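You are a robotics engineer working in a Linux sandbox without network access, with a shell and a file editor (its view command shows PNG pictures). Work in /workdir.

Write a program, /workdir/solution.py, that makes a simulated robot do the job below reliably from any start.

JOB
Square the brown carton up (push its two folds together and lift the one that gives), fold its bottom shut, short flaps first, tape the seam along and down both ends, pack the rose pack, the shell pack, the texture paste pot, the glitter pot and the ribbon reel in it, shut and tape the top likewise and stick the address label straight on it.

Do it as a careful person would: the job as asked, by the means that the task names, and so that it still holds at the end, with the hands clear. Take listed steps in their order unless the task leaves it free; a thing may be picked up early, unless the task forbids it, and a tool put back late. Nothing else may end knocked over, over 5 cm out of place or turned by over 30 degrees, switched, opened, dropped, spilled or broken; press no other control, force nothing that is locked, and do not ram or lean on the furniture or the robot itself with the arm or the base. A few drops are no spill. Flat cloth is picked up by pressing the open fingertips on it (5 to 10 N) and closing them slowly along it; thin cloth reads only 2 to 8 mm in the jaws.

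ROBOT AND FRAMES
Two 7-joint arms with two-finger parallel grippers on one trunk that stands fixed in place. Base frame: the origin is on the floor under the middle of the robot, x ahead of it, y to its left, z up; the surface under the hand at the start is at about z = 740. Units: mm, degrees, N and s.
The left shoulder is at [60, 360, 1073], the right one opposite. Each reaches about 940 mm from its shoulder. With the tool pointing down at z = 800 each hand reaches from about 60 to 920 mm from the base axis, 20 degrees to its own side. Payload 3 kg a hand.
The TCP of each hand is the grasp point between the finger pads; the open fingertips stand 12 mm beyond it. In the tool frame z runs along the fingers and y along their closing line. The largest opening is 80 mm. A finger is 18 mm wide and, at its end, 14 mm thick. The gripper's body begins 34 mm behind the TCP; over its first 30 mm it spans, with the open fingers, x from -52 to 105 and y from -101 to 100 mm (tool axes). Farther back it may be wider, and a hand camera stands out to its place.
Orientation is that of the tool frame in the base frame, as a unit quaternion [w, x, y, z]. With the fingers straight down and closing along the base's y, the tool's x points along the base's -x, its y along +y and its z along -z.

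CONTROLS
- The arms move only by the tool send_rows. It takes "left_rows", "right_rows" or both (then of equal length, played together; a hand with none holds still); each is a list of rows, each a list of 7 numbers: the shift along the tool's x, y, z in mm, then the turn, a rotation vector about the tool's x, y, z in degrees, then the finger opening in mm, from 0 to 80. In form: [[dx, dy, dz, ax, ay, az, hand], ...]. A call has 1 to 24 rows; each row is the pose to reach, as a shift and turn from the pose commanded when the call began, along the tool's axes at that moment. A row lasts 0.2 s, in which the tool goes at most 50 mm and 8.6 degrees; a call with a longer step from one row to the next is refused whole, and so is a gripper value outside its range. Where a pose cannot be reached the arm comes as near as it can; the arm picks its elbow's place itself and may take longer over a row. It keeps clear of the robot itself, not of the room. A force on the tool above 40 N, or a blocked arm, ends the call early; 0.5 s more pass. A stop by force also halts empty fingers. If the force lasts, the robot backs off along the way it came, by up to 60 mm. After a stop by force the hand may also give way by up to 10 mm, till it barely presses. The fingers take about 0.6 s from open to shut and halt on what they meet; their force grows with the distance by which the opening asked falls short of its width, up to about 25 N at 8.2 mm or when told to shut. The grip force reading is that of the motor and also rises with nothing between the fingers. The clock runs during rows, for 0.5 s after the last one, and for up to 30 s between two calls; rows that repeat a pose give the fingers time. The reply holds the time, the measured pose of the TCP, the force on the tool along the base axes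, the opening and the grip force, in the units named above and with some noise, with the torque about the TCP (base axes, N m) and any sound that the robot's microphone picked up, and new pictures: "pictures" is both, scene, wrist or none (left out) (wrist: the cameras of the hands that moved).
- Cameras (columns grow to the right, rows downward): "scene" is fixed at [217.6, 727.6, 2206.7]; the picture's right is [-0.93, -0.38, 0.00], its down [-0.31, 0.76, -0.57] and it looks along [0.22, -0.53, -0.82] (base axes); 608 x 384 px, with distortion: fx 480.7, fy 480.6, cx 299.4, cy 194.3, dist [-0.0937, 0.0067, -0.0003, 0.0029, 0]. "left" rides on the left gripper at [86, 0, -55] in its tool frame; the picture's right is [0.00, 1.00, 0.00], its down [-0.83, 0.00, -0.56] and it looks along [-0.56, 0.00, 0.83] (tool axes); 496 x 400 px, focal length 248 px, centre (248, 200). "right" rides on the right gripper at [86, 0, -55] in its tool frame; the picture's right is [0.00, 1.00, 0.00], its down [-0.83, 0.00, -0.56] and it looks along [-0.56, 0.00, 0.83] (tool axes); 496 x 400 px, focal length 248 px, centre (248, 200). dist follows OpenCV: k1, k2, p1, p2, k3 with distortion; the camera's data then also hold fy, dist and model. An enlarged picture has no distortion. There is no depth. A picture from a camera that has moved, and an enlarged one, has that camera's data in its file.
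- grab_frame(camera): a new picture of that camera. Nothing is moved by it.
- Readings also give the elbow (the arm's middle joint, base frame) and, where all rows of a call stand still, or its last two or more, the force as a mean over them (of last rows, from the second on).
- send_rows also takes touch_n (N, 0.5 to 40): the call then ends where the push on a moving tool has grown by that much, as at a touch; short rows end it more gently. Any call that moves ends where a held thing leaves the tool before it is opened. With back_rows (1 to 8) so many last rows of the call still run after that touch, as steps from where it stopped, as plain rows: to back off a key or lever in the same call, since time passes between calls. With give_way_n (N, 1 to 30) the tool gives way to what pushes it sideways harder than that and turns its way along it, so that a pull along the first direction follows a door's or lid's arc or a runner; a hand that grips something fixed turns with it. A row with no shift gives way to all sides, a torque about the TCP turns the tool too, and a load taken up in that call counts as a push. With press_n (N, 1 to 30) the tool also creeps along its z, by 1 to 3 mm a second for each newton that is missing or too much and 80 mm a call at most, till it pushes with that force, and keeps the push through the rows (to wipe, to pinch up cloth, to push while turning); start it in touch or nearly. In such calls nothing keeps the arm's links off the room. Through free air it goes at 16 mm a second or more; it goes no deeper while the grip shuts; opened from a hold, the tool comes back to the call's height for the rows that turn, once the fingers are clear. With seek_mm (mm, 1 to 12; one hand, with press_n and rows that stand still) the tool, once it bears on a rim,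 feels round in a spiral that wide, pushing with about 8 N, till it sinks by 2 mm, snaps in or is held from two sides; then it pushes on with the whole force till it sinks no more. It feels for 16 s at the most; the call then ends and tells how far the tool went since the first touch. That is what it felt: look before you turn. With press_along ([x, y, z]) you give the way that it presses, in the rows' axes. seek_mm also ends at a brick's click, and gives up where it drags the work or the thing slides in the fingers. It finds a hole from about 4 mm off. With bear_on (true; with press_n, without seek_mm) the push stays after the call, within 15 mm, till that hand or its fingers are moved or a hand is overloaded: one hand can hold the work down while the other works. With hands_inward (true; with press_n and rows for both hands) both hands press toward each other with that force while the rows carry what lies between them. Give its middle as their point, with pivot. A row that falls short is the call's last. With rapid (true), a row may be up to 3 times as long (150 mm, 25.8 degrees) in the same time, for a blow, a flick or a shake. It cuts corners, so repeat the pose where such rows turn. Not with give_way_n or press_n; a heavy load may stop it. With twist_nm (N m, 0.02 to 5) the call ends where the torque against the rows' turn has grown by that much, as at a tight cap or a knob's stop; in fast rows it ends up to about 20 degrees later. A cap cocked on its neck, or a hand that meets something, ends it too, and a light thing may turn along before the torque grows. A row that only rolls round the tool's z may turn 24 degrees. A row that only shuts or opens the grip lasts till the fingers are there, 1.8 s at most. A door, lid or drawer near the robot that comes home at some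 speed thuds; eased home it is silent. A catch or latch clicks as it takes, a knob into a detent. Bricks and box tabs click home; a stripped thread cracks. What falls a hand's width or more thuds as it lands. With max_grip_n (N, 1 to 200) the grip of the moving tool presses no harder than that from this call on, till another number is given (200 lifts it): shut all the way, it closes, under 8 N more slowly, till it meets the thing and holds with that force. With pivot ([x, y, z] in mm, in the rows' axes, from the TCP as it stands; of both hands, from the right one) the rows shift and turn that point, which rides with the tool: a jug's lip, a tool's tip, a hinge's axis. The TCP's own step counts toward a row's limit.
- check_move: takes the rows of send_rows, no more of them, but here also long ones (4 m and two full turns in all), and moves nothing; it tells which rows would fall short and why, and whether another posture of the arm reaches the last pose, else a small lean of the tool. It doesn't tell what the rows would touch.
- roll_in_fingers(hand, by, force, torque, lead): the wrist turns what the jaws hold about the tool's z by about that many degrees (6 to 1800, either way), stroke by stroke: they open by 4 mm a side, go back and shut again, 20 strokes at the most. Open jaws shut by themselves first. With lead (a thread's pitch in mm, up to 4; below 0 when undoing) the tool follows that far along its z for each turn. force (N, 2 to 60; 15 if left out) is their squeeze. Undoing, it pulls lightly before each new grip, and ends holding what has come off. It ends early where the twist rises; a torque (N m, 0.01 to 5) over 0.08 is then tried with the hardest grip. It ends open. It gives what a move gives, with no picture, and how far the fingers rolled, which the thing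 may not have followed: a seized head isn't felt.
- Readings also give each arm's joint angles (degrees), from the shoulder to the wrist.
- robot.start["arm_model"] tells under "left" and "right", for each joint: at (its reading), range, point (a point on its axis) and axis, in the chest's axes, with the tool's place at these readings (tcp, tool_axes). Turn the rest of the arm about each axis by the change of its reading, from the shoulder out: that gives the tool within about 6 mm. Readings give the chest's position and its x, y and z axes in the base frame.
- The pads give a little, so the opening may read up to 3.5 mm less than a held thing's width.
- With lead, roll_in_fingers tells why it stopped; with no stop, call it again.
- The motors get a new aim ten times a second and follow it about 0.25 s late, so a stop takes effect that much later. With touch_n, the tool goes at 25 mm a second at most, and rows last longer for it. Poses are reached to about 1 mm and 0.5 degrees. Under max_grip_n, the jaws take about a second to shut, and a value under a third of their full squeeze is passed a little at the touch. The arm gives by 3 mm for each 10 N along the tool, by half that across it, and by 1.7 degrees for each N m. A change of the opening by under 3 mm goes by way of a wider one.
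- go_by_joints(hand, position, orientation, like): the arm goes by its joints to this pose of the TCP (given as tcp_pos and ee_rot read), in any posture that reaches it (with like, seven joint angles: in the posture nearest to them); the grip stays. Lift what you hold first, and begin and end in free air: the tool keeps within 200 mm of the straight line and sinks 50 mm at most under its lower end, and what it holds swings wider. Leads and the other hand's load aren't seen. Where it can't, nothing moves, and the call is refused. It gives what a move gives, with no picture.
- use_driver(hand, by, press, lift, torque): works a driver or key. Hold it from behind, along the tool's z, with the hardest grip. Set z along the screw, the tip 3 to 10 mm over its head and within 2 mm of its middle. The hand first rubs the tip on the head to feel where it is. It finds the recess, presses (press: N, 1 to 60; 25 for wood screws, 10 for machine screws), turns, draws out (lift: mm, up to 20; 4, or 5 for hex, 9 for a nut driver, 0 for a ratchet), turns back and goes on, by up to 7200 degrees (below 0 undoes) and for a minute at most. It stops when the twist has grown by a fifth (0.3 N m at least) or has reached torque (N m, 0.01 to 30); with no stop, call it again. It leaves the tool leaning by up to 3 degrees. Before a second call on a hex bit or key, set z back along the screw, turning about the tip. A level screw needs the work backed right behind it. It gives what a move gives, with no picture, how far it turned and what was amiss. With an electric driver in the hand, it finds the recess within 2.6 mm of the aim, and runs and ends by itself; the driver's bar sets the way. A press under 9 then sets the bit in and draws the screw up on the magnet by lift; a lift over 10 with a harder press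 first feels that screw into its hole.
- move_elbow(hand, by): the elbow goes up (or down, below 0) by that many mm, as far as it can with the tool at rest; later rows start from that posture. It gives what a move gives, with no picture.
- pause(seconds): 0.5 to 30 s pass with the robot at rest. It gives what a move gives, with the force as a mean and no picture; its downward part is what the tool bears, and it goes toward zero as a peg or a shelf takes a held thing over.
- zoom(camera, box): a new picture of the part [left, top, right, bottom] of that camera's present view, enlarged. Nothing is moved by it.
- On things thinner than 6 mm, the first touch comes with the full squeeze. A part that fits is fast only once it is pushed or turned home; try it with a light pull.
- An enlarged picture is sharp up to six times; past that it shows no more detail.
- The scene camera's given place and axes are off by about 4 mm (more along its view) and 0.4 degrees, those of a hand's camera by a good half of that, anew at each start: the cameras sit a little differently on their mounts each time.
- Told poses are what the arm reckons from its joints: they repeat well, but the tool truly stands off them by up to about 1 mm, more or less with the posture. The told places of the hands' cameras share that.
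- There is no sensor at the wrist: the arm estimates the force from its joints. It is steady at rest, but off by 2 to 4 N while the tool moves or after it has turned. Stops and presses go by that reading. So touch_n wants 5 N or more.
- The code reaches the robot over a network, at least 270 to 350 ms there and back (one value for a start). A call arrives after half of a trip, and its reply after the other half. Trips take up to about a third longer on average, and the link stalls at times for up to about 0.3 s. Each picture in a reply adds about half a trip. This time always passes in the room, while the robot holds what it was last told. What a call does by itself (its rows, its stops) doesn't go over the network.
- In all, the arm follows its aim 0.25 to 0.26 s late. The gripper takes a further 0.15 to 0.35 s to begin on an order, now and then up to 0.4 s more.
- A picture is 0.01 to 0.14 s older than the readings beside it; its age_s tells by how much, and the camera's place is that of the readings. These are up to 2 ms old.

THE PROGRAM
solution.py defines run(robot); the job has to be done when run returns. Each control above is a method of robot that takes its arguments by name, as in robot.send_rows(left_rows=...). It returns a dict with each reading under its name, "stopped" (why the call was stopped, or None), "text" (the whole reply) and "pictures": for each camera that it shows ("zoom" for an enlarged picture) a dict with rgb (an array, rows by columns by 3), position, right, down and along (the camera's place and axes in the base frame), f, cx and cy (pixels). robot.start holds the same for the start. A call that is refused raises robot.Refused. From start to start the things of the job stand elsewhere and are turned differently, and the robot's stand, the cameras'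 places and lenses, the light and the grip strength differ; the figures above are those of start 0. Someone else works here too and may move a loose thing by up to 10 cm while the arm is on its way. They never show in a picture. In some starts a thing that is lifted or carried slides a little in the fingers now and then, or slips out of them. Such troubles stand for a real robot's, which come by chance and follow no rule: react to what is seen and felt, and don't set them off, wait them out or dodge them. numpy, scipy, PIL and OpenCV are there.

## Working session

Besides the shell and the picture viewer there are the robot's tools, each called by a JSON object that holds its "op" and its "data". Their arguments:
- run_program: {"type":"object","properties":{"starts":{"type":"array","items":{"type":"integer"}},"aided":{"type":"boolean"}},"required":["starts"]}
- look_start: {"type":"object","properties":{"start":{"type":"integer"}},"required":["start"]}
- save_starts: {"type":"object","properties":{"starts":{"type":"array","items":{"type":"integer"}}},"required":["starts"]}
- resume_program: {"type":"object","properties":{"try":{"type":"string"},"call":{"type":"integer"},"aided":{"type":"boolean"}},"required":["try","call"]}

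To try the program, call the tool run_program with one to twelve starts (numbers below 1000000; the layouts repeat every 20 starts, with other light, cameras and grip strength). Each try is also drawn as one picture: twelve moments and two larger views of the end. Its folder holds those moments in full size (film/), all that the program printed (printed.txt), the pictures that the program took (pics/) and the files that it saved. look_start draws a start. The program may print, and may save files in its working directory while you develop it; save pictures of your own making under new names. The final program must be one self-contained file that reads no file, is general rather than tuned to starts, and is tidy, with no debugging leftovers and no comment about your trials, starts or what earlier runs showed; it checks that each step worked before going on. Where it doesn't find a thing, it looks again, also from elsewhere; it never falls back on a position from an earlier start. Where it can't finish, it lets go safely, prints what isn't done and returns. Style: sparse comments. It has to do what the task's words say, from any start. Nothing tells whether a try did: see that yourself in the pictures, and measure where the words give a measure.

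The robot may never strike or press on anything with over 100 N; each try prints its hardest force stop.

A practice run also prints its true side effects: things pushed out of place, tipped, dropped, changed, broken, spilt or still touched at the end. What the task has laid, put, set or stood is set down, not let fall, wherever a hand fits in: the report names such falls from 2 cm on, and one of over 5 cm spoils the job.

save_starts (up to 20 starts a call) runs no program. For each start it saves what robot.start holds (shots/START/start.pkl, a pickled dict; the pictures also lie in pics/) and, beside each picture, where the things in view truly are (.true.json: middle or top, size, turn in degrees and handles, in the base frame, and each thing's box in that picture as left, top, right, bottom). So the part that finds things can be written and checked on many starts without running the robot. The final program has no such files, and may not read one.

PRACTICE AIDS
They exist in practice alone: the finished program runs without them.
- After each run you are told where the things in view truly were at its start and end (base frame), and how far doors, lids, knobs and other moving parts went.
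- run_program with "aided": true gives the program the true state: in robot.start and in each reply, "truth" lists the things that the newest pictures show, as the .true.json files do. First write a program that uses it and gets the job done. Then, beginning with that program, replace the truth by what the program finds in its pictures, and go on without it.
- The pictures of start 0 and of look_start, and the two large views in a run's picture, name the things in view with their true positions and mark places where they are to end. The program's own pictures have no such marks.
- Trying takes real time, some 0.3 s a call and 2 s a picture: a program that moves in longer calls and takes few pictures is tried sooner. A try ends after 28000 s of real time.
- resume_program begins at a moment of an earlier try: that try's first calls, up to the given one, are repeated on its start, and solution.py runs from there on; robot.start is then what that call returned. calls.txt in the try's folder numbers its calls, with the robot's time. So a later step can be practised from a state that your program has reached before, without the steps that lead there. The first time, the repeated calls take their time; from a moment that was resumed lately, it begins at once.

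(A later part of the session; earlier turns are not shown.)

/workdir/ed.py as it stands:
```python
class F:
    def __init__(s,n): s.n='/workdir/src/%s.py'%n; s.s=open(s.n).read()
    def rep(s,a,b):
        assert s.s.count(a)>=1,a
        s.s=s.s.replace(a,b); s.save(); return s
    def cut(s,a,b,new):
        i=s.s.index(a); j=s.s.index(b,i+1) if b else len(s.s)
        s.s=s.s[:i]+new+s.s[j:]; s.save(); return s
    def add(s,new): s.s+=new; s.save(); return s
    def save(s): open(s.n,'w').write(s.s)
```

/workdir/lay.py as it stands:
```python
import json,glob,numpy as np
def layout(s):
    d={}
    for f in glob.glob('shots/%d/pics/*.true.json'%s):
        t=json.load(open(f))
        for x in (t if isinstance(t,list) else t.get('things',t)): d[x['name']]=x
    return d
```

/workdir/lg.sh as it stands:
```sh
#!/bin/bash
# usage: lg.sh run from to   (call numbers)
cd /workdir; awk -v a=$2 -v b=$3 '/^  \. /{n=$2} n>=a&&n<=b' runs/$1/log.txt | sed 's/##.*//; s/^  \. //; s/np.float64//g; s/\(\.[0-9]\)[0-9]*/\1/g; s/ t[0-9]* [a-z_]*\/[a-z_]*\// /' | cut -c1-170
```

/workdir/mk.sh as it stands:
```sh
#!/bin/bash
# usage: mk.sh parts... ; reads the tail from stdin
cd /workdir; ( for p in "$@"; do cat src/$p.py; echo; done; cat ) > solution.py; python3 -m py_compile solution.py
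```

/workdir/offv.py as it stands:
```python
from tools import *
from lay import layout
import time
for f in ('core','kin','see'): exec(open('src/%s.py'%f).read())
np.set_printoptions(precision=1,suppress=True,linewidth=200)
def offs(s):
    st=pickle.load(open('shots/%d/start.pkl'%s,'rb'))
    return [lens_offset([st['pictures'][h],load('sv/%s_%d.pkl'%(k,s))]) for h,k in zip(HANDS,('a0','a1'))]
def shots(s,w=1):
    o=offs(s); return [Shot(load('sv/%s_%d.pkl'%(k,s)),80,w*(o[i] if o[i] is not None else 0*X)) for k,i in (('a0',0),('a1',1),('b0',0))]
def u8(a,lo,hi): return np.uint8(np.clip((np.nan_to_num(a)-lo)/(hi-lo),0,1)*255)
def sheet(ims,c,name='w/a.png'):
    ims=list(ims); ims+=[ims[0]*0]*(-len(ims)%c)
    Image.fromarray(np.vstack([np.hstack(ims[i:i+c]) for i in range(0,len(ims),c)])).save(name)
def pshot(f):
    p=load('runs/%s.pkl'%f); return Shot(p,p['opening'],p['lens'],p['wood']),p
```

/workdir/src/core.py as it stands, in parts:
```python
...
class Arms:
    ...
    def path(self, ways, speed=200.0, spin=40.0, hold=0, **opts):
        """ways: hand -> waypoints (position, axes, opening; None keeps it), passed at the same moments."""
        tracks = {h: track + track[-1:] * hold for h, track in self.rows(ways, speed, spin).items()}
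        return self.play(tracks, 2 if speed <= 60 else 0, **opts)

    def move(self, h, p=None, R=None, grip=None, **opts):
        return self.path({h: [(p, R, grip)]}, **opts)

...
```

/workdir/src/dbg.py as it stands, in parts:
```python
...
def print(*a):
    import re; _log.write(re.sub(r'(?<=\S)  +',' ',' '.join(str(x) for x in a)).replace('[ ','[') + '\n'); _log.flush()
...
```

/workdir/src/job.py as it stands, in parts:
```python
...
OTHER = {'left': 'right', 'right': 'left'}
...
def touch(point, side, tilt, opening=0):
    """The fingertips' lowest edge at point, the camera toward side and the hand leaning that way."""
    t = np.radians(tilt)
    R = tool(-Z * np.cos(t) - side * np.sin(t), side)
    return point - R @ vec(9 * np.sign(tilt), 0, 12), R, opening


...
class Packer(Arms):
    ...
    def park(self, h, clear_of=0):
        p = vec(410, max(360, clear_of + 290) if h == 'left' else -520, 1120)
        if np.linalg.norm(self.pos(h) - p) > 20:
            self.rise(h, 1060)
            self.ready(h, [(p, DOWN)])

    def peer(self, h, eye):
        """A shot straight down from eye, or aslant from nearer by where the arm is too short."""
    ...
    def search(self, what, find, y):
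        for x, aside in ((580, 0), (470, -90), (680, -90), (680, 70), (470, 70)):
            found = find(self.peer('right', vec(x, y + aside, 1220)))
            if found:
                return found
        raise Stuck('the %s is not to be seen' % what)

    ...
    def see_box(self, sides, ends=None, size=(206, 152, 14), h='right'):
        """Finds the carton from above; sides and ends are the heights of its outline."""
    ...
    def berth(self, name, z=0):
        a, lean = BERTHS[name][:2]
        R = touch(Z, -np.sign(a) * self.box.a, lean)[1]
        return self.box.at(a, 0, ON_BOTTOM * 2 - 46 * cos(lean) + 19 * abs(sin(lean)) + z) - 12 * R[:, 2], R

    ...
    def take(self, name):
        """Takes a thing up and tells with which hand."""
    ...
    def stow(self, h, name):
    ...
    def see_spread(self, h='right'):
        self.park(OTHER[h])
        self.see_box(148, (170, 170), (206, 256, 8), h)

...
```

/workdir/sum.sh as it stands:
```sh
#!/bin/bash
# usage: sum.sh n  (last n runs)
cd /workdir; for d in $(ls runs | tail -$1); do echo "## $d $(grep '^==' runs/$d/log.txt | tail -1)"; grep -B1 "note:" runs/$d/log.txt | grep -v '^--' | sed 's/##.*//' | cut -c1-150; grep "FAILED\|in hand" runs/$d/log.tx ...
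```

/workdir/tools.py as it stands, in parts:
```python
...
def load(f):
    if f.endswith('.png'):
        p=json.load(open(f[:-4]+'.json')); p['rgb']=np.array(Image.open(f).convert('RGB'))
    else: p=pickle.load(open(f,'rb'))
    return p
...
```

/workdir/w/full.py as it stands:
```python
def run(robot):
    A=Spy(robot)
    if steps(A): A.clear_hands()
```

View /workdir/w/a.png

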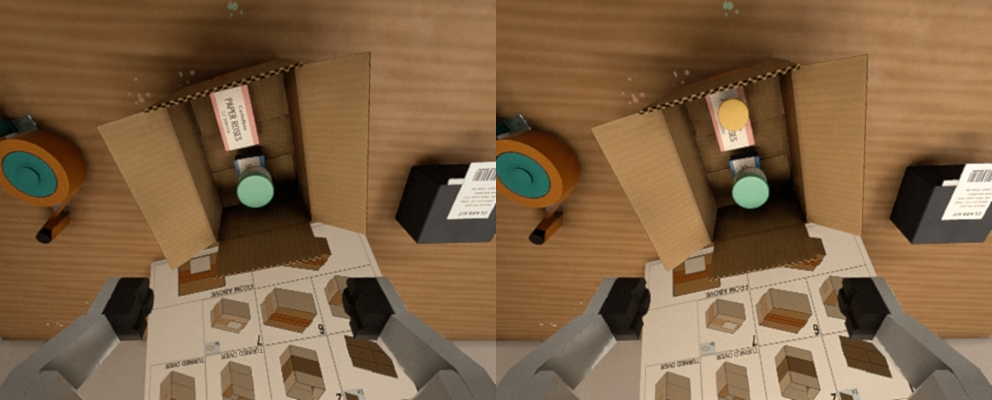

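```bash
cd /workdir && grep -n "def edge_pair" -B2 -A62 src/see.py; cat w/evc.py; for d in runs/079* runs/08*; do echo $d $(grep -A3 "see_spread" $d/log.txt | grep -o "ERR \[ *[-0-9.]*" | sed 's/ERR \[ *//' | tr '\n' ' '); done
```

```text
153-
154-
155:def edge_pair(shot, mid, deg, length, gap, reach=10.0, slack=3.0, swing=5.0, slope=0.0):
156-    """Two parallel card edges, gap apart and about deg in heading: their sideways shift, heading and strengths."""
157-    along, across = heading(deg), heading(deg + 90)
158-    pixel = np.linalg.norm(shot.eye - mid) / shot.f
159-    s = np.linspace(-length / 2, length / 2, 60)
160-    pad = int(2 * (slack + 8 * pixel))
161-    t = np.arange(-int(2 * reach) - pad, int(2 * reach) + pad + 1) / 2
162-    best = (-np.inf,)
163-    for lean in np.arange(-swing, swing + 0.1, 0.5):
164-        sides = []
165-        for side in (-1, 1):
166-            offset = side * gap / 2 / np.cos(np.radians(lean)) + t + s[:, None] * np.tan(np.radians(lean))
167-            tone = shot.at(mid + side * slope / 2 * Z + s[:, None, None] * along + offset[..., None] * across)
168-            hue, light, warm = (np.nan_to_num(gaussian_filter1d(v, blur * pixel, order=1)).reshape(5, 12, -1).mean(axis=1) * 2.5 * blur * pixel
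169-                                for v, blur in ((cardness(tone), 4), (tone[..., 0], 1.4), (tone[..., 1] - tone[..., 2], 3)))
170-            step = np.hypot(light, warm)
171-            sides.append(np.mean(0.3 * np.tanh(-2 * side * hue) + step / (step + 0.08), axis=0))
172-        for d in range(-int(2 * slack), int(2 * slack) + 1):
173-            one, other = np.roll(sides[0], d)[pad:-pad], np.roll(sides[1], -d)[pad:-pad]
174-            both = one + other - 0.15 * (d / 2 / slack) ** 2
175-            k = np.argmax(both)
176-            if both[k] > best[0]:
177-                best = both[k], t[pad + k], deg + lean, (one[k], other[k])
178-    return best[1:]
179-
180-
181-def find_flat(shot, near=vec(650, -250, 0), within=300):
182-    """The flat carton's middle and its heading from the left fold to the right one."""
183-    score, mid, deg = spot_card(shot, TABLE + 8, (343, 241), near, within, range(0, 180, 3))
184-    if score < 0.35:
185-        return None
186-    shift, lean, _ = edge_pair(shot, mid, deg, 320, 241)
187-    mid = mid + shift * heading(deg + 90)
188-    shift, deg, _ = edge_pair(shot, mid, lean - 90, 220, 340.5, slack=1.5, swing=2)
189-    mid, deg = mid + shift * heading(lean), deg + 90
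190-    s, t = np.meshgrid(np.arange(18, 44), np.r_[-112:-58:2, 58:112:2])
191-    slots = [np.nan_to_num(shot.at(mid - s[..., None] * heading(d) + t[..., None] * heading(d + 90))[..., 0])
192-             for d in (deg, deg + 180)]
193-    depth = [np.mean(np.median(v, axis=1) - v.min(axis=1)) for v in slots]
194-    return Place(mid, wrap(deg + 180 * np.argmax(depth)), TABLE) if abs(depth[0] - depth[1]) > 0.08 else None
195-
196-
197-def find_box(shot, near, within, size, sides, ends):
198-    """The carton seen from above, where its outline lies at these heights along the sides and at both ends."""
199-    def fitted(mid, deg, swing, handicap):
200-        shift, lean, one = edge_pair(shot, mid, deg, size[0] - 30, size[1], 16, size[2], swing)
201-        mid = vec(*(mid + shift * heading(deg + 90))[:2], TABLE + np.mean(ends))
202-        shift, deg, other = edge_pair(shot, mid, lean - 90, 122, size[0], 22, 1.5, 9, ends[1] - ends[0])
203-        box = Place(mid + shift * heading(lean), lean, TABLE)
204-        box.skew, box.fit = deg + 90 - lean, np.mean(one + other) * (min(one) > 0.45) - handicap
205-        return box
206-
207-    above = shot.eye[2] - TABLE
208-    outline = size[0] * (above - sides) / (above - np.mean(ends)), size[1]
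209-    _, mid, deg = spot_card(shot, TABLE + sides, outline, near.mid, within, near.deg + np.arange(-45, 46, 3))
210-    box = max(fitted(near.at(z=sides), near.deg, 5, 0), fitted(mid, deg, 15, 0.025), key=lambda box: box.fit)
211-    return box if box.fit > 0.57 else None
212-
213-
214-def find_sleeve(shot, near):
215-    """By how many degrees the lying carton has opened, and where it would lie if it were flat."""
216-    found = []
217-    for deg in (3, 13, 23, 33, 45, 60, 90):
from offv import *
import collections,multiprocessing as mp
cv2.setNumThreads(1)
C=load('w/boxcases.pkl')
def one(i):
    f,kind,args,c,az=C[i]; s,p=pshot(f); n=p['near']; near=Place(n['mid'],n['deg'],TABLE)
    if JIT:
        r=np.random.RandomState(i); near=Place(near.mid+r.uniform(-JIT,JIT,3),near.deg+r.uniform(-15,15),TABLE)
    b=find_box(s,near,110 if s.eye[2]-TABLE-args[1]<280 else 200,*args)
    if not b: return None
    d=b.mid-c; return d@b.a,d@b.b,wrap(b.deg-az,180),b.skew,b.fit,np.linalg.norm((near.mid-c)[:2])
def report(jit=0,lim=6):
    global JIT; JIT=jit
    with mp.Pool(2) as P: R=P.map(one,range(len(C)))
    by=collections.defaultdict(list)
    for c,r in zip(C,R):
        if r: by[c[1]].append(r)
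    for k,v in by.items():
        v=np.array(v); print(k,len(v),'mean',v.mean(0)[:5],'sd',v.std(0)[:5],'minfit %.2f'%v[:,4].min(),'prior',np.percentile(v[:,5],[50,95,100]))
    for c,r in zip(C,R):
        if not r or max(abs(r[0]-np.median(np.array(by[c[1]])[:,0])),abs(r[1]),abs(r[2])*2)>lim: print('  ',c[0],c[1],r and np.array(r))
runs/079_start211 0.2 -2. -2.5 -1.9 -1.9 -2.1 0.5
runs/079_start214 -0.3 -2.6 -4. -4.4 -4. -1.6 -1.5
runs/079_start215
runs/079_start216 0.6 1.1 1.3 -2.3 0.2 0. 0.9
runs/079_start217 2. 2.1 2.2
runs/079_start218 0.4 0.1 0.4 0.7 0.5 0.8 0.6 0.5
runs/080_start219 -0.8 -5.4 -6.1 -6.2
runs/080_start222 -0.4 -0.6 -2.1 -1.8 -0.5 -0.5 -0.5
runs/080_start224 1.1 -3. -3.5 1.6 -2.6 -1.6 0.6
runs/080_start235
runs/080_start237 0.5 3.6 2.4 4.2 2.8 2.7 2.8
runs/081_start219 -1.2 -5.8 -7.4 -6.6 -6.2 -6.6 -0.8
runs/081_start220 -0.6 -0.6 -0.6 -1. -0.7 -0.5 -1. -1.
runs/081_start230 -0.3 -0.9 -0.4 -0.4 -0.3 -0.3 -0.3
runs/081_start235 -0.1 0.4 0.6 0.3 0.4 0.4 0.4
```

```bash
cd /workdir && python3 - <<'E'
from ed import F
J=F('job')
J.rep('''        R = touch(Z, -np.sign(a) * self.box.a, lean)[1]
        return''','''        R = touch(Z, -np.sign(a) * self.box.a, lean)[1]
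        a -= np.sign(a * lean) * np.interp(z, (27, 36), (0, 10))  # the hand's body has to pass a short flap's edge
        return''')
J.rep('''        self.move(h, *self.berth(name, -8), touch_n=13 if name.endswith('pot') else 24)''','''        self.path({h: [self.berth(name, z) for z in (36, 27, -8)]}, touch_n=13 if name.endswith('pot') else 24)''')
J.rep('''    def see_spread(self, h='right'):
        self.park(OTHER[h])
        self.see_box(148, (170, 170), (206, 256, 8), h)''','''    def see_spread(self):
        self.park('left')
        self.see_box(148, (170, 170), (206, 256, 8))''')
J.rep('''            h, stowed = 'right', False
            try:
                with suppress(Slipped):
                    h = self.take(name)
                    stowed = self.stow(h, name)
            except Missed:
                continue
            self.see_spread(h)''','''            try:
                stowed = self.stow(self.take(name), name)
            except Slipped:
                stowed = False
            except Missed:
                continue
            self.see_spread()''')
J.rep("size=(206, 152, 14), h='right'):","size=(206, 152, 14)):").rep("self.view = self.peer(h, self.box","self.view = self.peer('right', self.box")
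E
python3 - <<'E'
import re,glob,os,numpy as np
for d in sorted(glob.glob('runs/0[5-8]*')):
    f=d+'/log.txt'
    if not os.path.exists(f): continue
    last=None; step=''
    for l in open(f):
        if l.startswith('=='): step=l.split()[1]
        m=re.search(r'true \[([^\]]*)\]',l)
        if m:
            c=np.array(m.group(1).split(),float)
            if last is not None and np.linalg.norm(c-last)>15 and step not in('survey','slide','square','tape1',''): print(d,'after',step,last,c)
            last=c
E
python3 - 081_start219 081_start220 081_start230 081_start235 < tails.py
```

```text
runs/053_start1 after flip [ 564. -185.  829.] [ 581. -248.  825.]
runs/062_start115 after fold1 [ 553. -201.  861.] [ 327. -273.  861.]
081_start219: tape1 near 63mm(1.02) tape1 far 62mm(0.63) tape2 near 100mm(0.86) tape2 far 100mm(0.90) label [ 0.9 32.8] -0.3 deg
081_start220: tape1 near 64mm(1.15) tape1 far 67mm(1.04) tape2 near 100mm(1.11) tape2 far 100mm(1.09) label [-2.3 34.3] -1.6 deg
081_start230: tape1 near 63mm(1.16) tape1 far 63mm(0.85) tape2 near 100mm(1.10) tape2 far 100mm(1.03) label [ 2.1 33.1] 1.0 deg
081_start235: tape1 near 63mm(1.15) tape1 far 62mm(0.65) tape2 near 100mm(1.10) tape2 far 100mm(0.74) label [ 2.9 34.3] 2.2 deg
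```

View /workdir/w/a.png

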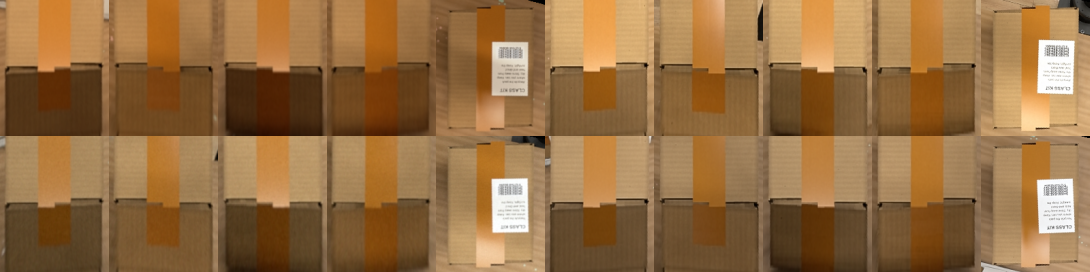

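```bash
cd /workdir && ./mk.sh core kin see job dbg spy < w/full.py
```

```text
(no output)
```

{"op": "run_program", "data": {"starts": [239,234,226,223,221,255], "aided": true}}

```text
start 239: the program ran to its end; ended at 1082 s after 439 calls; force stops 0; side effects: rose pack was let fall 3 cm into its place; shell pack was let fall 3 cm into its place; ribbon reel was let fall 2 cm into its place; picture: runs/082_start239/film.png
truly, at the start (base frame, mm): rose pack middle [496.0, 225.0, 761.0], turned 105.0 degrees; brown carton inside top [462.0, -118.0, 813.0], turned -112.0 degrees; shell pack middle [465.0, 341.0, 759.0], turned 105.0 degrees; texture paste pot middle [414.0, 183.0, 766.0], turned 105.0 degrees; glitter pot middle [393.0, 260.0, 765.0], turned 105.0 degrees; ribbon reel middle [373.0, 338.0, 759.0], turned 105.0 degrees; address label middle [597.0, 108.0, 815.0], turned -88.0 degrees; brown carton left wall middle [514.0, -107.0, 748.0], turned to 2.0 degrees (shut 90.0, open 0.0); brown carton left top flap middle [591.0, -138.0, 748.0], turned to 0.0 degrees (shut 90.0, open 0.0); brown carton front top flap middle [583.0, -168.0, 742.0], turned to 0.0 degrees (shut 90.0, open 0.0); brown carton left bottom flap middle [438.0, -75.0, 748.0], turned to 0.0 degrees (shut 90.0, open 0.0); order board middle [437.0, 272.0, 743.0], turned 105.0 degrees; brown carton front bottom flap middle [423.0, -102.0, 742.0], turned to 0.0 degrees (shut 90.0, open 0.0); brown carton back wall middle [450.0, -264.0, 751.0], turned to 178.0 degrees (shut 90.0, open 0.0); brown carton back top flap middle [529.0, -297.0, 751.0], turned to 0.0 degrees (shut 90.0, open 0.0); brown carton back bottom flap middle [370.0, -231.0, 751.0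], turned to 0.0 degrees (shut 90.0, open 0.0)
truly, at the end (base frame, mm): brown carton middle [566.0, -294.0, 792.0], turned -166.0 degrees; address label middle [537.0, -192.0, 845.0], turned -75.0 degrees; teal tape gun middle [550.0, -564.0, 769.0], turned 16.0 degrees; order board middle [437.0, 272.0, 743.0], turned 105.0 degrees; brown carton right top flap middle [481.0, -239.0, 839.0], turned to 89.9 degrees (shut 90.0, open 0.0); brown carton front top flap middle [557.0, -259.0, 843.0], turned to 90.2 degrees (shut 90.0, open 0.0); brown carton right wall middle [447.0, -249.0, 792.0], turned to 87.9 degrees (shut 90.0, open 0.0); brown carton back top flap middle [535.0, -190.0, 843.0], turned to 90.2 degrees (shut 90.0, open 0.0)
truly, parts that move: brown carton left wall turns from 90 (shut) to 0 (open) degrees: 2 at the start, 2 to 135 on the way, 87.9 at the end; brown carton left top flap turns from 90 (shut) to 0 (open) degrees: 0 at the start, -2.2 to 110.5 on the way, 89.9 at the end; brown carton front top flap turns from 90 (shut) to 0 (open) degrees: 0 at the start, -97.2 to 90.3 on the way, 90.2 at the end; brown carton left bottom flap turns from 90 (shut) to 0 (open) degrees: 0 at the start, 0 to 113.9 on the way, 89.7 at the end; brown carton front bottom flap turns from 90 (shut) to 0 (open) degrees: 0 at the start, -0.1 to 90.3 on the way, 90 at the end; brown carton back wall turns from 90 (shut) to 0 (open) degrees: 178 at the start, 45 to 178 on the way, 92.1 at the end; brown carton back top flap turns from 90 (shut) to 0 (open) degrees: 0 at the start, -97.6 to 90.3 on the way, 90.2 at the end; brown carton back bottom flap turns from 90 (shut) to 0 (open) degrees: 0 at the start, -1.5 to 90.3 on the way, 90 at the end

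start 234: the program ran to its end; ended at 1055 s after 432 calls; force stops 0; side effects: none; picture: runs/082_start234/film.png
truly, at the start (base frame, mm): rose pack middle [505.0, 276.0, 761.0], turned 84.0 degrees; brown carton inside top [616.0, -85.0, 813.0], turned 170.0 degrees; shell pack middle [518.0, 396.0, 759.0], turned 84.0 degrees; texture paste pot middle [414.0, 266.0, 766.0], turned 84.0 degrees; glitter pot middle [422.0, 345.0, 765.0], turned 84.0 degrees; ribbon reel middle [430.0, 425.0, 759.0], turned 84.0 degrees; address label middle [601.0, 134.0, 815.0], turned -88.0 degrees; brown carton back wall middle [471.0, -104.0, 751.0], turned to 178.0 degrees (shut 90.0, open 0.0); brown carton back top flap middle [456.0, -189.0, 751.0], turned to 0.0 degrees (shut 90.0, open 0.0); brown carton back bottom flap middle [486.0, -19.0, 751.0], turned to 0.0 degrees (shut 90.0, open 0.0); brown carton front top flap middle [594.0, -214.0, 742.0], turned to 0.0 degrees (shut 90.0, open 0.0); brown carton left wall middle [638.0, -134.0, 748.0], turned to 2.0 degrees (shut 90.0, open 0.0); brown carton right bottom flap middle [456.0, -18.0, 744.0], turned to -0.0 degrees (shut 90.0, open 0.0); brown carton left top flap middle [624.0, -215.0, 748.0], turned to 0.0 degrees (shut 90.0, open 0.0); brown carton front bottom flap middle [624.0, -44.0, 742.0], turned to 0.0 degrees (shut 90.0, open 0.0); brown carton left bottom flap middle [653.0, -53.0, 748.0], turned to 0.0 degrees (shut 90.0, open 0.0)
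truly, at the end (base frame, mm): brown carton middle [569.0, -272.0, 792.0], turned -167.0 degrees; address label middle [539.0, -171.0, 845.0], turned -75.0 degrees; order board middle [467.0, 341.0, 743.0], turned 84.0 degrees; teal tape gun middle [586.0, -514.0, 769.0], turned -3.0 degrees; brown carton right top flap middle [485.0, -217.0, 839.0], turned to 89.9 degrees (shut 90.0, open 0.0); brown carton front top flap middle [561.0, -238.0, 843.0], turned to 90.2 degrees (shut 90.0, open 0.0); brown carton right wall middle [451.0, -227.0, 792.0], turned to 87.5 degrees (shut 90.0, open 0.0)
truly, parts that move: brown carton back wall turns from 90 (shut) to 0 (open) degrees: 178 at the start, 45 to 178 on the way, 92.5 at the end; brown carton back top flap turns from 90 (shut) to 0 (open) degrees: 0 at the start, -96.9 to 90.3 on the way, 90.2 at the end; brown carton back bottom flap turns from 90 (shut) to 0 (open) degrees: 0 at the start, -1.5 to 90.3 on the way, 90 at the end; brown carton front top flap turns from 90 (shut) to 0 (open) degrees: 0 at the start, -97.9 to 90.3 on the way, 90.2 at the end; brown carton left wall turns from 90 (shut) to 0 (open) degrees: 2 at the start, 2 to 135 on the way, 87.5 at the end; brown carton right bottom flap turns from 90 (shut) to 0 (open) degrees: -0 at the start, -0 to 112.7 on the way, 89.7 at the end; brown carton left top flap turns from 90 (shut) to 0 (open) degrees: 0 at the start, -0.9 to 110.4 on the way, 89.9 at the end; brown carton front bottom flap turns from 90 (shut) to 0 (open) degrees: 0 at the start, -0.8 to 90.3 on the way, 90 at the end

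start 226: the program ran to its end; ended at 582 s after 226 calls; force stops 1, the hardest at 40 N; side effects: ck label feed is still touched; rose pack was let fall 3 cm into its place; picture: runs/082_start226/film.png
truly, at the start (base frame, mm): brown carton middle [639.0, -241.0, 742.0], turned -60.0 degrees; rose pack middle [685.0, -34.0, 761.0], turned 85.0 degrees; brown carton inside top [600.0, -263.0, 813.0], turned -60.0 degrees; shell pack middle [696.0, 86.0, 759.0], turned 85.0 degrees; texture paste pot middle [594.0, -46.0, 766.0], turned 85.0 degrees; glitter pot middle [601.0, 34.0, 765.0], turned 85.0 degrees; ribbon reel middle [608.0, 114.0, 759.0], turned 85.0 degrees; address label middle [813.0, 58.0, 815.0], turned -110.0 degrees; order board middle [646.0, 30.0, 743.0], turned 85.0 degrees; brown carton back bottom flap middle [633.0, -405.0, 751.0], turned to 0.0 degrees (shut 90.0, open 0.0); brown carton front bottom flap middle [564.0, -284.0, 742.0], turned to 0.0 degrees (shut 90.0, open 0.0); brown carton left bottom flap middle [552.0, -256.0, 748.0], turned to 0.0 degrees (shut 90.0, open 0.0); brown carton back wall middle [708.0, -362.0, 751.0], turned to 178.0 degrees (shut 90.0, open 0.0); brown carton left wall middle [624.0, -215.0, 748.0], turned to 2.0 degrees (shut 90.0, open 0.0); label feeder middle [849.0, 45.0, 777.0], turned -110.0 degrees; brown carton left top flap middle [695.0, -174.0, 748.0], turned to 0.0 degrees (shut 90.0, open 0.0)
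truly, at the end (base frame, mm): brown carton middle [623.0, -358.0, 792.0], turned -172.0 degrees; rose pack middle [581.0, -296.0, 762.0], turned -172.0 degrees; brown carton inside top [613.0, -287.0, 748.0], turned -172.0 degrees; shell pack middle [699.0, 81.0, 759.0], turned 77.0 degrees; texture paste pot middle [594.0, -46.0, 766.0], turned 85.0 degrees; glitter pot middle [601.0, 34.0, 765.0], turned 85.0 degrees; ribbon reel middle [608.0, 114.0, 759.0], turned 85.0 degrees; address label middle [813.0, 58.0, 815.0], turned -110.0 degrees; order board middle [646.0, 30.0, 743.0], turned 85.0 degrees; label feeder middle [849.0, 45.0, 777.0], turned -110.0 degrees; brown carton back top flap middle [594.0, -190.0, 866.0], turned to -49.0 degrees (shut 90.0, open 0.0); brown carton back bottom flap middle [603.0, -252.0, 742.0], turned to 90.0 degrees (shut 90.0, open 0.0); brown carton left wall middle [711.0, -272.0, 792.0], turned to 88.1 degrees (shut 90.0, open 0.0); brown carton left bottom flap middle [676.0, -279.0, 746.0], turned to 89.8 degrees (shut 90.0, open 0.0); brown carton left top flap middle [711.0, -272.0, 875.0], turned to 0.0 degrees (shut 90.0, open 0.0); brown carton right bottom flap middle [545.0, -296.0, 746.0], turned to 89.8 degrees (shut 90.0, open 0.0)
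truly, parts that move: brown carton back bottom flap turns from 90 (shut) to 0 (open) degrees: 0 at the start, -1.5 to 90.3 on the way, 90 at the end; brown carton front bottom flap turns from 90 (shut) to 0 (open) degrees: 0 at the start, -0.6 to 90.3 on the way, 90.1 at the end; brown carton left bottom flap turns from 90 (shut) to 0 (open) degrees: 0 at the start, 0 to 112.6 on the way, 89.8 at the end; brown carton back wall turns from 90 (shut) to 0 (open) degrees: 178 at the start, 45 to 178 on the way, 91.9 at the end; brown carton left wall turns from 90 (shut) to 0 (open) degrees: 2 at the start, 2 to 135 on the way, 88.1 at the end; brown carton left top flap turns from 90 (shut) to 0 (open) degrees: 0 at the start, 0 to 0 on the way, 0 at the end; brown carton back top flap turns from 90 (shut) to 0 (open) degrees: 0 at the start, -96.5 to 2.2 on the way, -49 at the end; brown carton front top flap turns from 90 (shut) to 0 (open) degrees: 0 at the start, -97.5 to 2.6 on the way, -49.7 at the end

start 223: the program ran to its end; ended at 1073 s after 434 calls; force stops 0; side effects: ck label is still touched; rose pack was let fall 3 cm into its place; picture: runs/082_start223/film.png
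truly, at the start (base frame, mm): brown carton middle [622.0, -298.0, 742.0], turned -95.0 degrees; rose pack middle [668.0, -13.0, 761.0], turned 109.0 degrees; brown carton inside top [577.0, -294.0, 813.0], turned -95.0 degrees; shell pack middle [629.0, 100.0, 759.0], turned 109.0 degrees; texture paste pot middle [590.0, -62.0, 766.0], turned 109.0 degrees; glitter pot middle [564.0, 14.0, 765.0], turned 109.0 degrees; ribbon reel middle [537.0, 90.0, 759.0], turned 109.0 degrees; address label middle [778.0, 10.0, 815.0], turned -103.0 degrees; brown carton left bottom flap middle [542.0, -261.0, 748.0], turned to 0.0 degrees (shut 90.0, open 0.0); brown carton front bottom flap middle [536.0, -290.0, 742.0], turned to 0.0 degrees (shut 90.0, open 0.0); order board middle [606.0, 29.0, 743.0], turned 109.0 degrees; brown carton left wall middle [624.0, -268.0, 748.0], turned to 2.0 degrees (shut 90.0, open 0.0); brown carton back bottom flap middle [524.0, -430.0, 751.0], turned to 0.0 degrees (shut 90.0, open 0.0); brown carton back wall middle [610.0, -437.0, 751.0], turned to 178.0 degrees (shut 90.0, open 0.0); brown carton left top flap middle [707.0, -275.0, 748.0], turned to 0.0 degrees (shut 90.0, open 0.0); brown carton front top flap middle [708.0, -305.0, 742.0], turned to 0.0 degrees (shut 90.0, open 0.0)
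truly, at the end (base frame, mm): brown carton middle [574.0, -384.0, 792.0], turned -165.0 degrees; address label middle [561.0, -278.0, 885.0], turned -74.0 degrees; brown carton back top flap middle [541.0, -281.0, 843.0], turned to 90.3 degrees (shut 90.0, open 0.0); brown carton right top flap middle [488.0, -331.0, 839.0], turned to 90.0 degrees (shut 90.0, open 0.0); brown carton front top flap middle [565.0, -349.0, 843.0], turned to 90.3 degrees (shut 90.0, open 0.0); brown carton left top flap middle [617.0, -299.0, 839.0], turned to 90.0 degrees (shut 90.0, open 0.0); brown carton back wall middle [531.0, -246.0, 792.0], turned to 92.3 degrees (shut 90.0, open 0.0); brown carton right wall middle [454.0, -342.0, 792.0], turned to 87.7 degrees (shut 90.0, open 0.0); brown carton left wall middle [651.0, -288.0, 792.0], turned to 87.7 degrees (shut 90.0, open 0.0); order board middle [606.0, 29.0, 743.0], turned 109.0 degrees; carton leaflet middle [903.0, -306.0, 873.0], turned -86.0 degrees; label feeder middle [815.0, 2.0, 777.0], turned -103.0 degrees
truly, parts that move: brown carton left bottom flap turns from 90 (shut) to 0 (open) degrees: 0 at the start, 0 to 112.4 on the way, 89.7 at the end; brown carton front bottom flap turns from 90 (shut) to 0 (open) degrees: 0 at the start, -1 to 90.3 on the way, 90 at the end; brown carton left wall turns from 90 (shut) to 0 (open) degrees: 2 at the start, 2 to 135 on the way, 87.7 at the end; brown carton back bottom flap turns from 90 (shut) to 0 (open) degrees: 0 at the start, -1.7 to 90.3 on the way, 90 at the end; brown carton back wall turns from 90 (shut) to 0 (open) degrees: 178 at the start, 45 to 178 on the way, 92.3 at the end; brown carton left top flap turns from 90 (shut) to 0 (open) degrees: 0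 at the start, -0.9 to 110.4 on the way, 90 at the end; brown carton front top flap turns from 90 (shut) to 0 (open) degrees: 0 at the start, -97.3 to 90.3 on the way, 90.3 at the end; brown carton back top flap turns from 90 (shut) to 0 (open) degrees: 0 at the start, -96.3 to 90.3 on the way, 90.3 at the end

start 221: the program ran to its end; ended at 1054 s after 435 calls; force stops 0; side effects: shell pack was let fall 3 cm into its place; picture: runs/082_start221/film.png
truly, at the start (base frame, mm): brown carton middle [657.0, -148.0, 742.0], turned -114.0 degrees; rose pack middle [599.0, 88.0, 761.0], turned 86.0 degrees; brown carton inside top [616.0, -130.0, 813.0], turned -114.0 degrees; shell pack middle [607.0, 208.0, 759.0], turned 86.0 degrees; texture paste pot middle [507.0, 74.0, 766.0], turned 86.0 degrees; glitter pot middle [513.0, 154.0, 765.0], turned 86.0 degrees; ribbon reel middle [518.0, 234.0, 759.0], turned 86.0 degrees; address label middle [708.0, 75.0, 815.0], turned -83.0 degrees; brown carton back bottom flap middle [521.0, -241.0, 751.0], turned to 0.0 degrees (shut 90.0, open 0.0); brown carton right bottom flap middle [513.0, -270.0, 744.0], turned to -0.0 degrees (shut 90.0, open 0.0); brown carton back wall middle [600.0, -276.0, 751.0], turned to 178.0 degrees (shut 90.0, open 0.0); brown carton right wall middle [588.0, -304.0, 744.0], turned to 2.0 degrees (shut 90.0, open 0.0); brown carton front bottom flap middle [578.0, -113.0, 742.0], turned to 0.0 degrees (shut 90.0, open 0.0); brown carton left bottom flap middle [594.0, -87.0, 748.0], turned to 0.0 degrees (shut 90.0, open 0.0); order board middle [558.0, 151.0, 743.0], turned 86.0 degrees; brown carton left wall middle [669.0, -121.0, 748.0], turned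 to 2.0 degrees (shut 90.0, open 0.0)
truly, at the end (base frame, mm): brown carton middle [563.0, -262.0, 792.0], turned -164.0 degrees; address label middle [530.0, -163.0, 845.0], turned -74.0 degrees; brown carton right top flap middle [477.0, -210.0, 839.0], turned to 89.9 degrees (shut 90.0, open 0.0); brown carton front top flap middle [554.0, -228.0, 843.0], turned to 90.2 degrees (shut 90.0, open 0.0); teal tape gun middle [630.0, -581.0, 769.0], turned 15.0 degrees; brown carton right wall middle [443.0, -221.0, 792.0], turned to 87.6 degrees (shut 90.0, open 0.0)
truly, parts that move: brown carton back bottom flap turns from 90 (shut) to 0 (open) degrees: 0 at the start, -1.5 to 90.3 on the way, 90 at the end; brown carton right bottom flap turns from 90 (shut) to 0 (open) degrees: -0 at the start, -0 to 114.9 on the way, 89.7 at the end; brown carton back wall turns from 90 (shut) to 0 (open) degrees: 178 at the start, 45 to 178 on the way, 92.4 at the end; brown carton right wall turns from 90 (shut) to 0 (open) degrees: 2 at the start, 2 to 135 on the way, 87.6 at the end; brown carton front bottom flap turns from 90 (shut) to 0 (open) degrees: 0 at the start, -0.5 to 90.3 on the way, 90 at the end; brown carton left bottom flap turns from 90 (shut) to 0 (open) degrees: 0 at the start, 0 to 113.6 on the way, 89.7 at the end; brown carton left wall turns from 90 (shut) to 0 (open) degrees: 2 at the start, 2 to 135 on the way, 87.6 at the end; brown carton left top flap turns from 90 (shut) to 0 (open) degrees: 0 at the start, -1.4 to 110.5 on the way, 89.9 at the end

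start 255: the program ran to its end; ended at 1061 s after 437 calls; force stops 0; side effects: shell pack was let fall 3 cm into its place; picture: runs/082_start255/film.png
truly, at the start (base frame, mm): rose pack middle [358.0, 129.0, 761.0], turned -74.0 degrees; brown carton inside top [563.0, -240.0, 813.0], turned 174.0 degrees; shell pack middle [392.0, 14.0, 759.0], turned -74.0 degrees; texture paste pot middle [439.0, 174.0, 766.0], turned -74.0 degrees; glitter pot middle [461.0, 97.0, 765.0], turned -74.0 degrees; ribbon reel middle [484.0, 20.0, 759.0], turned -74.0 degrees; address label middle [643.0, 65.0, 815.0], turned -110.0 degrees; label feeder middle [679.0, 52.0, 777.0], turned -110.0 degrees; brown carton left wall middle [588.0, -288.0, 748.0], turned to 2.0 degrees (shut 90.0, open 0.0); brown carton back wall middle [419.0, -269.0, 751.0], turned to 178.0 degrees (shut 90.0, open 0.0); brown carton left top flap middle [579.0, -370.0, 748.0], turned to 0.0 degrees (shut 90.0, open 0.0); brown carton front top flap middle [549.0, -370.0, 742.0], turned to 0.0 degrees (shut 90.0, open 0.0); brown carton left bottom flap middle [597.0, -206.0, 748.0], turned to 0.0 degrees (shut 90.0, open 0.0); brown carton front bottom flap middle [568.0, -199.0, 742.0], turned to 0.0 degrees (shut 90.0, open 0.0); brown carton back top flap middle [410.0, -355.0, 751.0], turned to 0.0 degrees (shut 90.0, open 0.0); brown carton back bottom flap middle [429.0, -184.0, 751.0], turned to 0.0 degrees (shut 90.0, open 0.0)
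truly, at the end (base frame, mm): brown carton middle [550.0, -317.0, 792.0], turned -165.0 degrees; address label middle [522.0, -218.0, 845.0], turned -75.0 degrees; brown carton right top flap middle [465.0, -265.0, 839.0], turned to 89.9 degrees (shut 90.0, open 0.0); brown carton front top flap middle [541.0, -283.0, 843.0], turned to 90.2 degrees (shut 90.0, open 0.0); teal tape gun middle [508.0, -634.0, 769.0], turned 6.0 degrees; brown carton right wall middle [431.0, -275.0, 792.0], turned to 88.0 degrees (shut 90.0, open 0.0); brown carton back top flap middle [517.0, -214.0, 843.0], turned to 90.2 degrees (shut 90.0, open 0.0); brown carton left top flap middle [593.0, -232.0, 839.0], turned to 89.9 degrees (shut 90.0, open 0.0)
truly, parts that move: brown carton left wall turns from 90 (shut) to 0 (open) degrees: 2 at the start, 2 to 135 on the way, 88 at the end; brown carton back wall turns from 90 (shut) to 0 (open) degrees: 178 at the start, 45 to 178 on the way, 92 at the end; brown carton left top flap turns from 90 (shut) to 0 (open) degrees: 0 at the start, -0.9 to 110.6 on the way, 89.9 at the end; brown carton front top flap turns from 90 (shut) to 0 (open) degrees: 0 at the start, -98.1 to 90.3 on the way, 90.2 at the end; brown carton left bottom flap turns from 90 (shut) to 0 (open) degrees: 0 at the start, 0 to 114 on the way, 89.7 at the end; brown carton front bottom flap turns from 90 (shut) to 0 (open) degrees: 0 at the start, -0.5 to 90.3 on the way, 90 at the end; brown carton back top flap turns from 90 (shut) to 0 (open) degrees: 0 at the start, -97.1 to 90.3 on the way, 90.2 at the end; brown carton back bottom flap turns from 90 (shut) to 0 (open) degrees: 0 at the start, -1.5 to 90.3 on the way, 90 at the end
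```

```bash
cd /workdir; ./sum.sh 6 | grep -v "in hand"; ./lg.sh 082_start226 205 226; echo; awk '/^== tape2/{f=1} f' runs/082_start223/log.txt | cut -c1-175 | head -42
```

```text
## 082_start221 == label t=1049.0
## 082_start223 == tape2 t=1033.7
  . 229 t585 pack/take:1217 | r [587 -60 954] F[-2 0 0] w5.3 
   note: stopped in row 8 (right hand): the held thing left the tool; the commanded pose is now the measured one
  . 431 t1071 label/ready:171 | r [462 -465 1093] F[1 -2 1] w0.0 
   note: right hand out of reach, approached as far as the arm can: row 5 (row 5: the arm would meet the other arm; short by 23.0 mm and 9.0 degrees)
FAILED label Short('a pose is out of reach') label:1291/ready:171/move:148/path:145/play:119
## 082_start226 == rose t=498.2
  . 205 t542 pack/take:1217 | r [691 57 936] F[0 0 1] w11.2 
   note: stopped in row 7 (right hand): the held thing left the tool; the commanded pose is now the measured one
  . 223 t580 pack/take:1213 | r [691 50 775] F[-1 -1 0] w58.8 
   note: stopped in row 1 (right hand): the force on the tool passed its limit at 40 N (the readings are from after the stop); the commanded pose is n
FAILED shell Stuck('stopped in row 1 (right hand): the force on the tool passed its limit at 40 N (the readings are from after the stop); the commanded pose is now the measured one') pack:1240/take:12
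## 082_start234 == label t=1049.1
## 082_start239 == label t=1076.3
## 082_start255 == label t=1055.5
205 t542 pack/take:1217 | r [691 57 936] F[0 0 1] w11.2 
   note: stopped in row 7 (right hand): the held thing left the tool; the commanded pose is now the measured one
206 rise:683 | r [691 57 1040] F[0 0 -2] w0.0 
207 jump:157 JUMP | r [669 -288 1043] F[-1 -2 -2] w0.0 
208 peer:702 | r [669 -288 1043] F[0 -4 -2] w80.0 
  p26 right pack/see_spread/see_box/see_box
    moved shell pack [696. 86. 759.] -> [699. 81. 759.] 77.0 0 [746.0, 772.0]
     f1.0 true [610. -287. 792.] az -172 up -1.0 th 88 lb=90 kt=-49 ft=-50 ERR [0.9 -0.2] -0.4 skew 2.5
210 rise:683 | r [669 -286 1060] F[-1 -3 0] w80.0 
211 ready:171 | r [410 -519 1120] F[0 -4 -1] w80.0 
212 ready:171 | l [694 86 997] F[-2 1 0] w80.0 
  p27 left pack/take/find/hunt
214 rise:683 | l [694 87 1060] F[-2 1 -3] w80.0 
215 jump:157 JUMP | l [410 360 1120] F[-1 -1 -1] w80.0 
216 jump:157 JUMP | r [696 48 992] F[1 -1 0] w80.0 
217 t570 pack/take:1209 | r [697 47 859] F[-2 -2 0] w80.0 
  p28 right pack/take/feel
219 feel:1189 | r [700 85 793] F[0 0 0] w24.8 
220 feel:1190 | r [700 85 788] F[-1 0 -1] w0.0 
221 feel:1193 | r [699 84 801] F[-1 -1 -1] w0.0 
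222 t578 pack/take:1212 | r [691 51 801] F[0 -1 -1] w58.8 
223 t580 pack/take:1213 | r [691 50 775] F[-1 -1 0] w58.8 
   note: stopped in row 1 (right hand): the force on the tool passed its limit at 40 N (the readings are from after the stop); the commanded pose is now the measured one
FAILED shell Stuck('stopped in row 1 (right hand): the force on the tool passed its limit at 40 N (the readings are from after the stop); the commanded pose is now the me
      true [611. -287. 792.] az -172 up -1.0 th 88 kb=90 lb=90 kt=-49 
      true [611. -287. 792.] az -172 up -1.0 th 88 kb=90 lb=90 rb=90 kt=-49 
      true [611. -287. 792.] az -172 up -1.0 th 88 kb=90 lb=90 rb=90 kt=-49 

== tape2 t=1033.7
  . 416 t1036 hunt/park/rise:683 | r [720 -268 1060] F[2 -2 1] w79.9 ## r[-10 17 20 102 -6 52 -184]507
  . 417 t1040 park/ready/jump:157 JUMP | r [410 -520 1120] F[2 0 1] w79.9 ## r[-17 -31 -7 142 -4 69 -22]586
  . 418 t1044 hunt/peer/ready:171 | l [722 12 1054] F[-2 3 -1] w79.9 ## l[13 47 27 53 -17 86 34]525
  p59 left label/peel/find/hunt
  . 420 t1049 label/peel/ready:171 | l [700 27 1021] F[1 3 -1] w79.9 ## l[12 23 17 107 -97 25 11]420
  . 421 t1051 label/peel:1270 | l [701 28 892] F[1 5 -2] w79.9 ## l[15 36 15 103 -116 29 31]313
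  p60 left label/peel
  . 423 t1054 label/peel:1273 | l [701 27 822] F[3 4 0] w35.6 ## l[16 44 15 100 -124 32 38]250
  . 424 t1055 label/peel:1274 | l [740 19 823] F[2 5 -2] w35.6 ## l[15 49 14 91 -120 29 32]245
  . 425 t1057 label/peel:1275 | l [742 18 830] F[2 3 -2] w5.6 ## l[15 49 14 91 -119 29 30]251
  . 426 t1060 label/peel:1276 | l [743 18 833] F[2 -1 4] w0.3 ## l[15 49 14 91 -121 30 32]253
  . 427 t1063 label/peel:1277 | l [756 15 875] F[0 1 0] w0.3 ## l[15 46 14 90 -114 27 25]288
  . 428 t1064 label/peel:1278 | l [756 15 963] F[1 -1 1] w0.3 ## l[13 37 16 94 -102 25 13]362
  p61 left label/peel
    moved address label [778. 10. 815.] -> [792. 7. 933.] -103.0 41 [904.0, 962.0]
  . 430 t1069 label:1289 | l [532 -286 924] F[0 0 -1] w0.3 ## l[52 65 24 45 -64 83 8]357
  . 431 t1071 label/ready:171 | r [462 -465 1093] F[1 -2 1] w0.0 ## r[-6 -23 -11 138 5 67 -48]561
   note: right hand out of reach, approached as far as the arm can: row 5 (row 5: the arm would meet the other arm; short by 23.0 mm and 9.0 degrees)
FAILED label Short('a pose is out of reach') label:1291/ready:171/move:148/path:145/play:119
      true [553. -315. 792.] az -165 up -1.00 th 88 kt=90 lt=90 rt=90 ft=90 
      true [553. -315. 792.] az -165 up -1.00 th 88 kt=90 lt=90 rt=90 ft=90 
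      true [553. -315. 792.] az -165 up -1.00 th 88 kt=90 lt=90 rt=90 ft=90 
```

```bash
cd /workdir && awk '/^  \. /{n=$2} n>=196&&n<=205 || n>=222&&n<=223' runs/082_start226/log.txt | cut -c1-150 | grep -v "true\|FAILED\|note"; python3 - <<'E'
exec(open('offv.py').read())
ims=[cv2.resize(load('runs/%s.pkl'%k)['rgb'],(560,380)) for k in ('082_start226/f0scene','082_start226/f0right','082_start223/f0scene','082_start223/f0right')]
sheet(ims,2)
p=load('runs/082_start226/p27.pkl')
for x in p['truth']:
    if 'feeder' in x['name'] or 'label' in x['name']: print({k:v for k,v in x.items() if k!='box'})
E
```

```text
  . 196 t525 take/ready/jump:157 JUMP | r [698 52 993] F[2 5 -1] w79.6 ## r[58 46 -42 75 46 66 103]447
  . 197 t526 pack/take:1209 | r [697 53 858] F[0 6 1] w79.6 ## r[55 54 -34 78 51 54 98]314
  p25 right pack/take/feel
  . 199 t529 pack/take/feel:1189 | r [695 93 791] F[0 5 1] w0.0 ## r[60 64 -35 73 52 43 103]235
  . 200 t531 pack/take/feel:1190 | r [695 93 788] F[1 0 1] w0.0 ## r[60 65 -35 73 52 43 103]232
  . 201 t532 pack/take/feel:1193 | r [695 93 799] F[2 0 -1] w0.0 ## r[60 63 -35 74 51 43 104]244
  . 202 t534 pack/take:1212 | r [691 57 802] F[1 1 0] w59.2 ## r[60 59 -35 82 52 41 99]246
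  . 203 t536 pack/take:1213 | r [692 57 776] F[0 0 1] w59.2 ## r[59 62 -33 80 53 39 98]221
  . 204 t539 pack/take:1214 | r [692 58 777] F[0 0 2] w44.8 ## r[59 62 -33 80 53 39 98]222
  . 205 t542 pack/take:1217 | r [691 57 936] F[0 0 1] w11.2 ## r[64 47 -41 84 44 50 104]379
  . 222 t578 pack/take:1212 | r [691 51 801] F[0 -1 -1] w58.8 ## r[65 62 -44 85 79 46 89]244
  . 223 t580 pack/take:1213 | r [691 50 775] F[-1 -1 0] w58.8 ## r[64 65 -42 83 80 44 88]219
{'name': 'address label', 'centre': [813.0, 58.0, 815.0], 'size': [60.0, 90.0, 0.0], 'yaw': -110.0, 'tilt': 0, 'foot_top_z': [814.0, 816.0]}
{'name': 'label feeder', 'centre': [849.0, 45.0, 777.0], 'size': [120.0, 118.0, 75.0], 'yaw': -110.0, 'tilt': 0, 'foot_top_z': [740.0, 815.0]}
```

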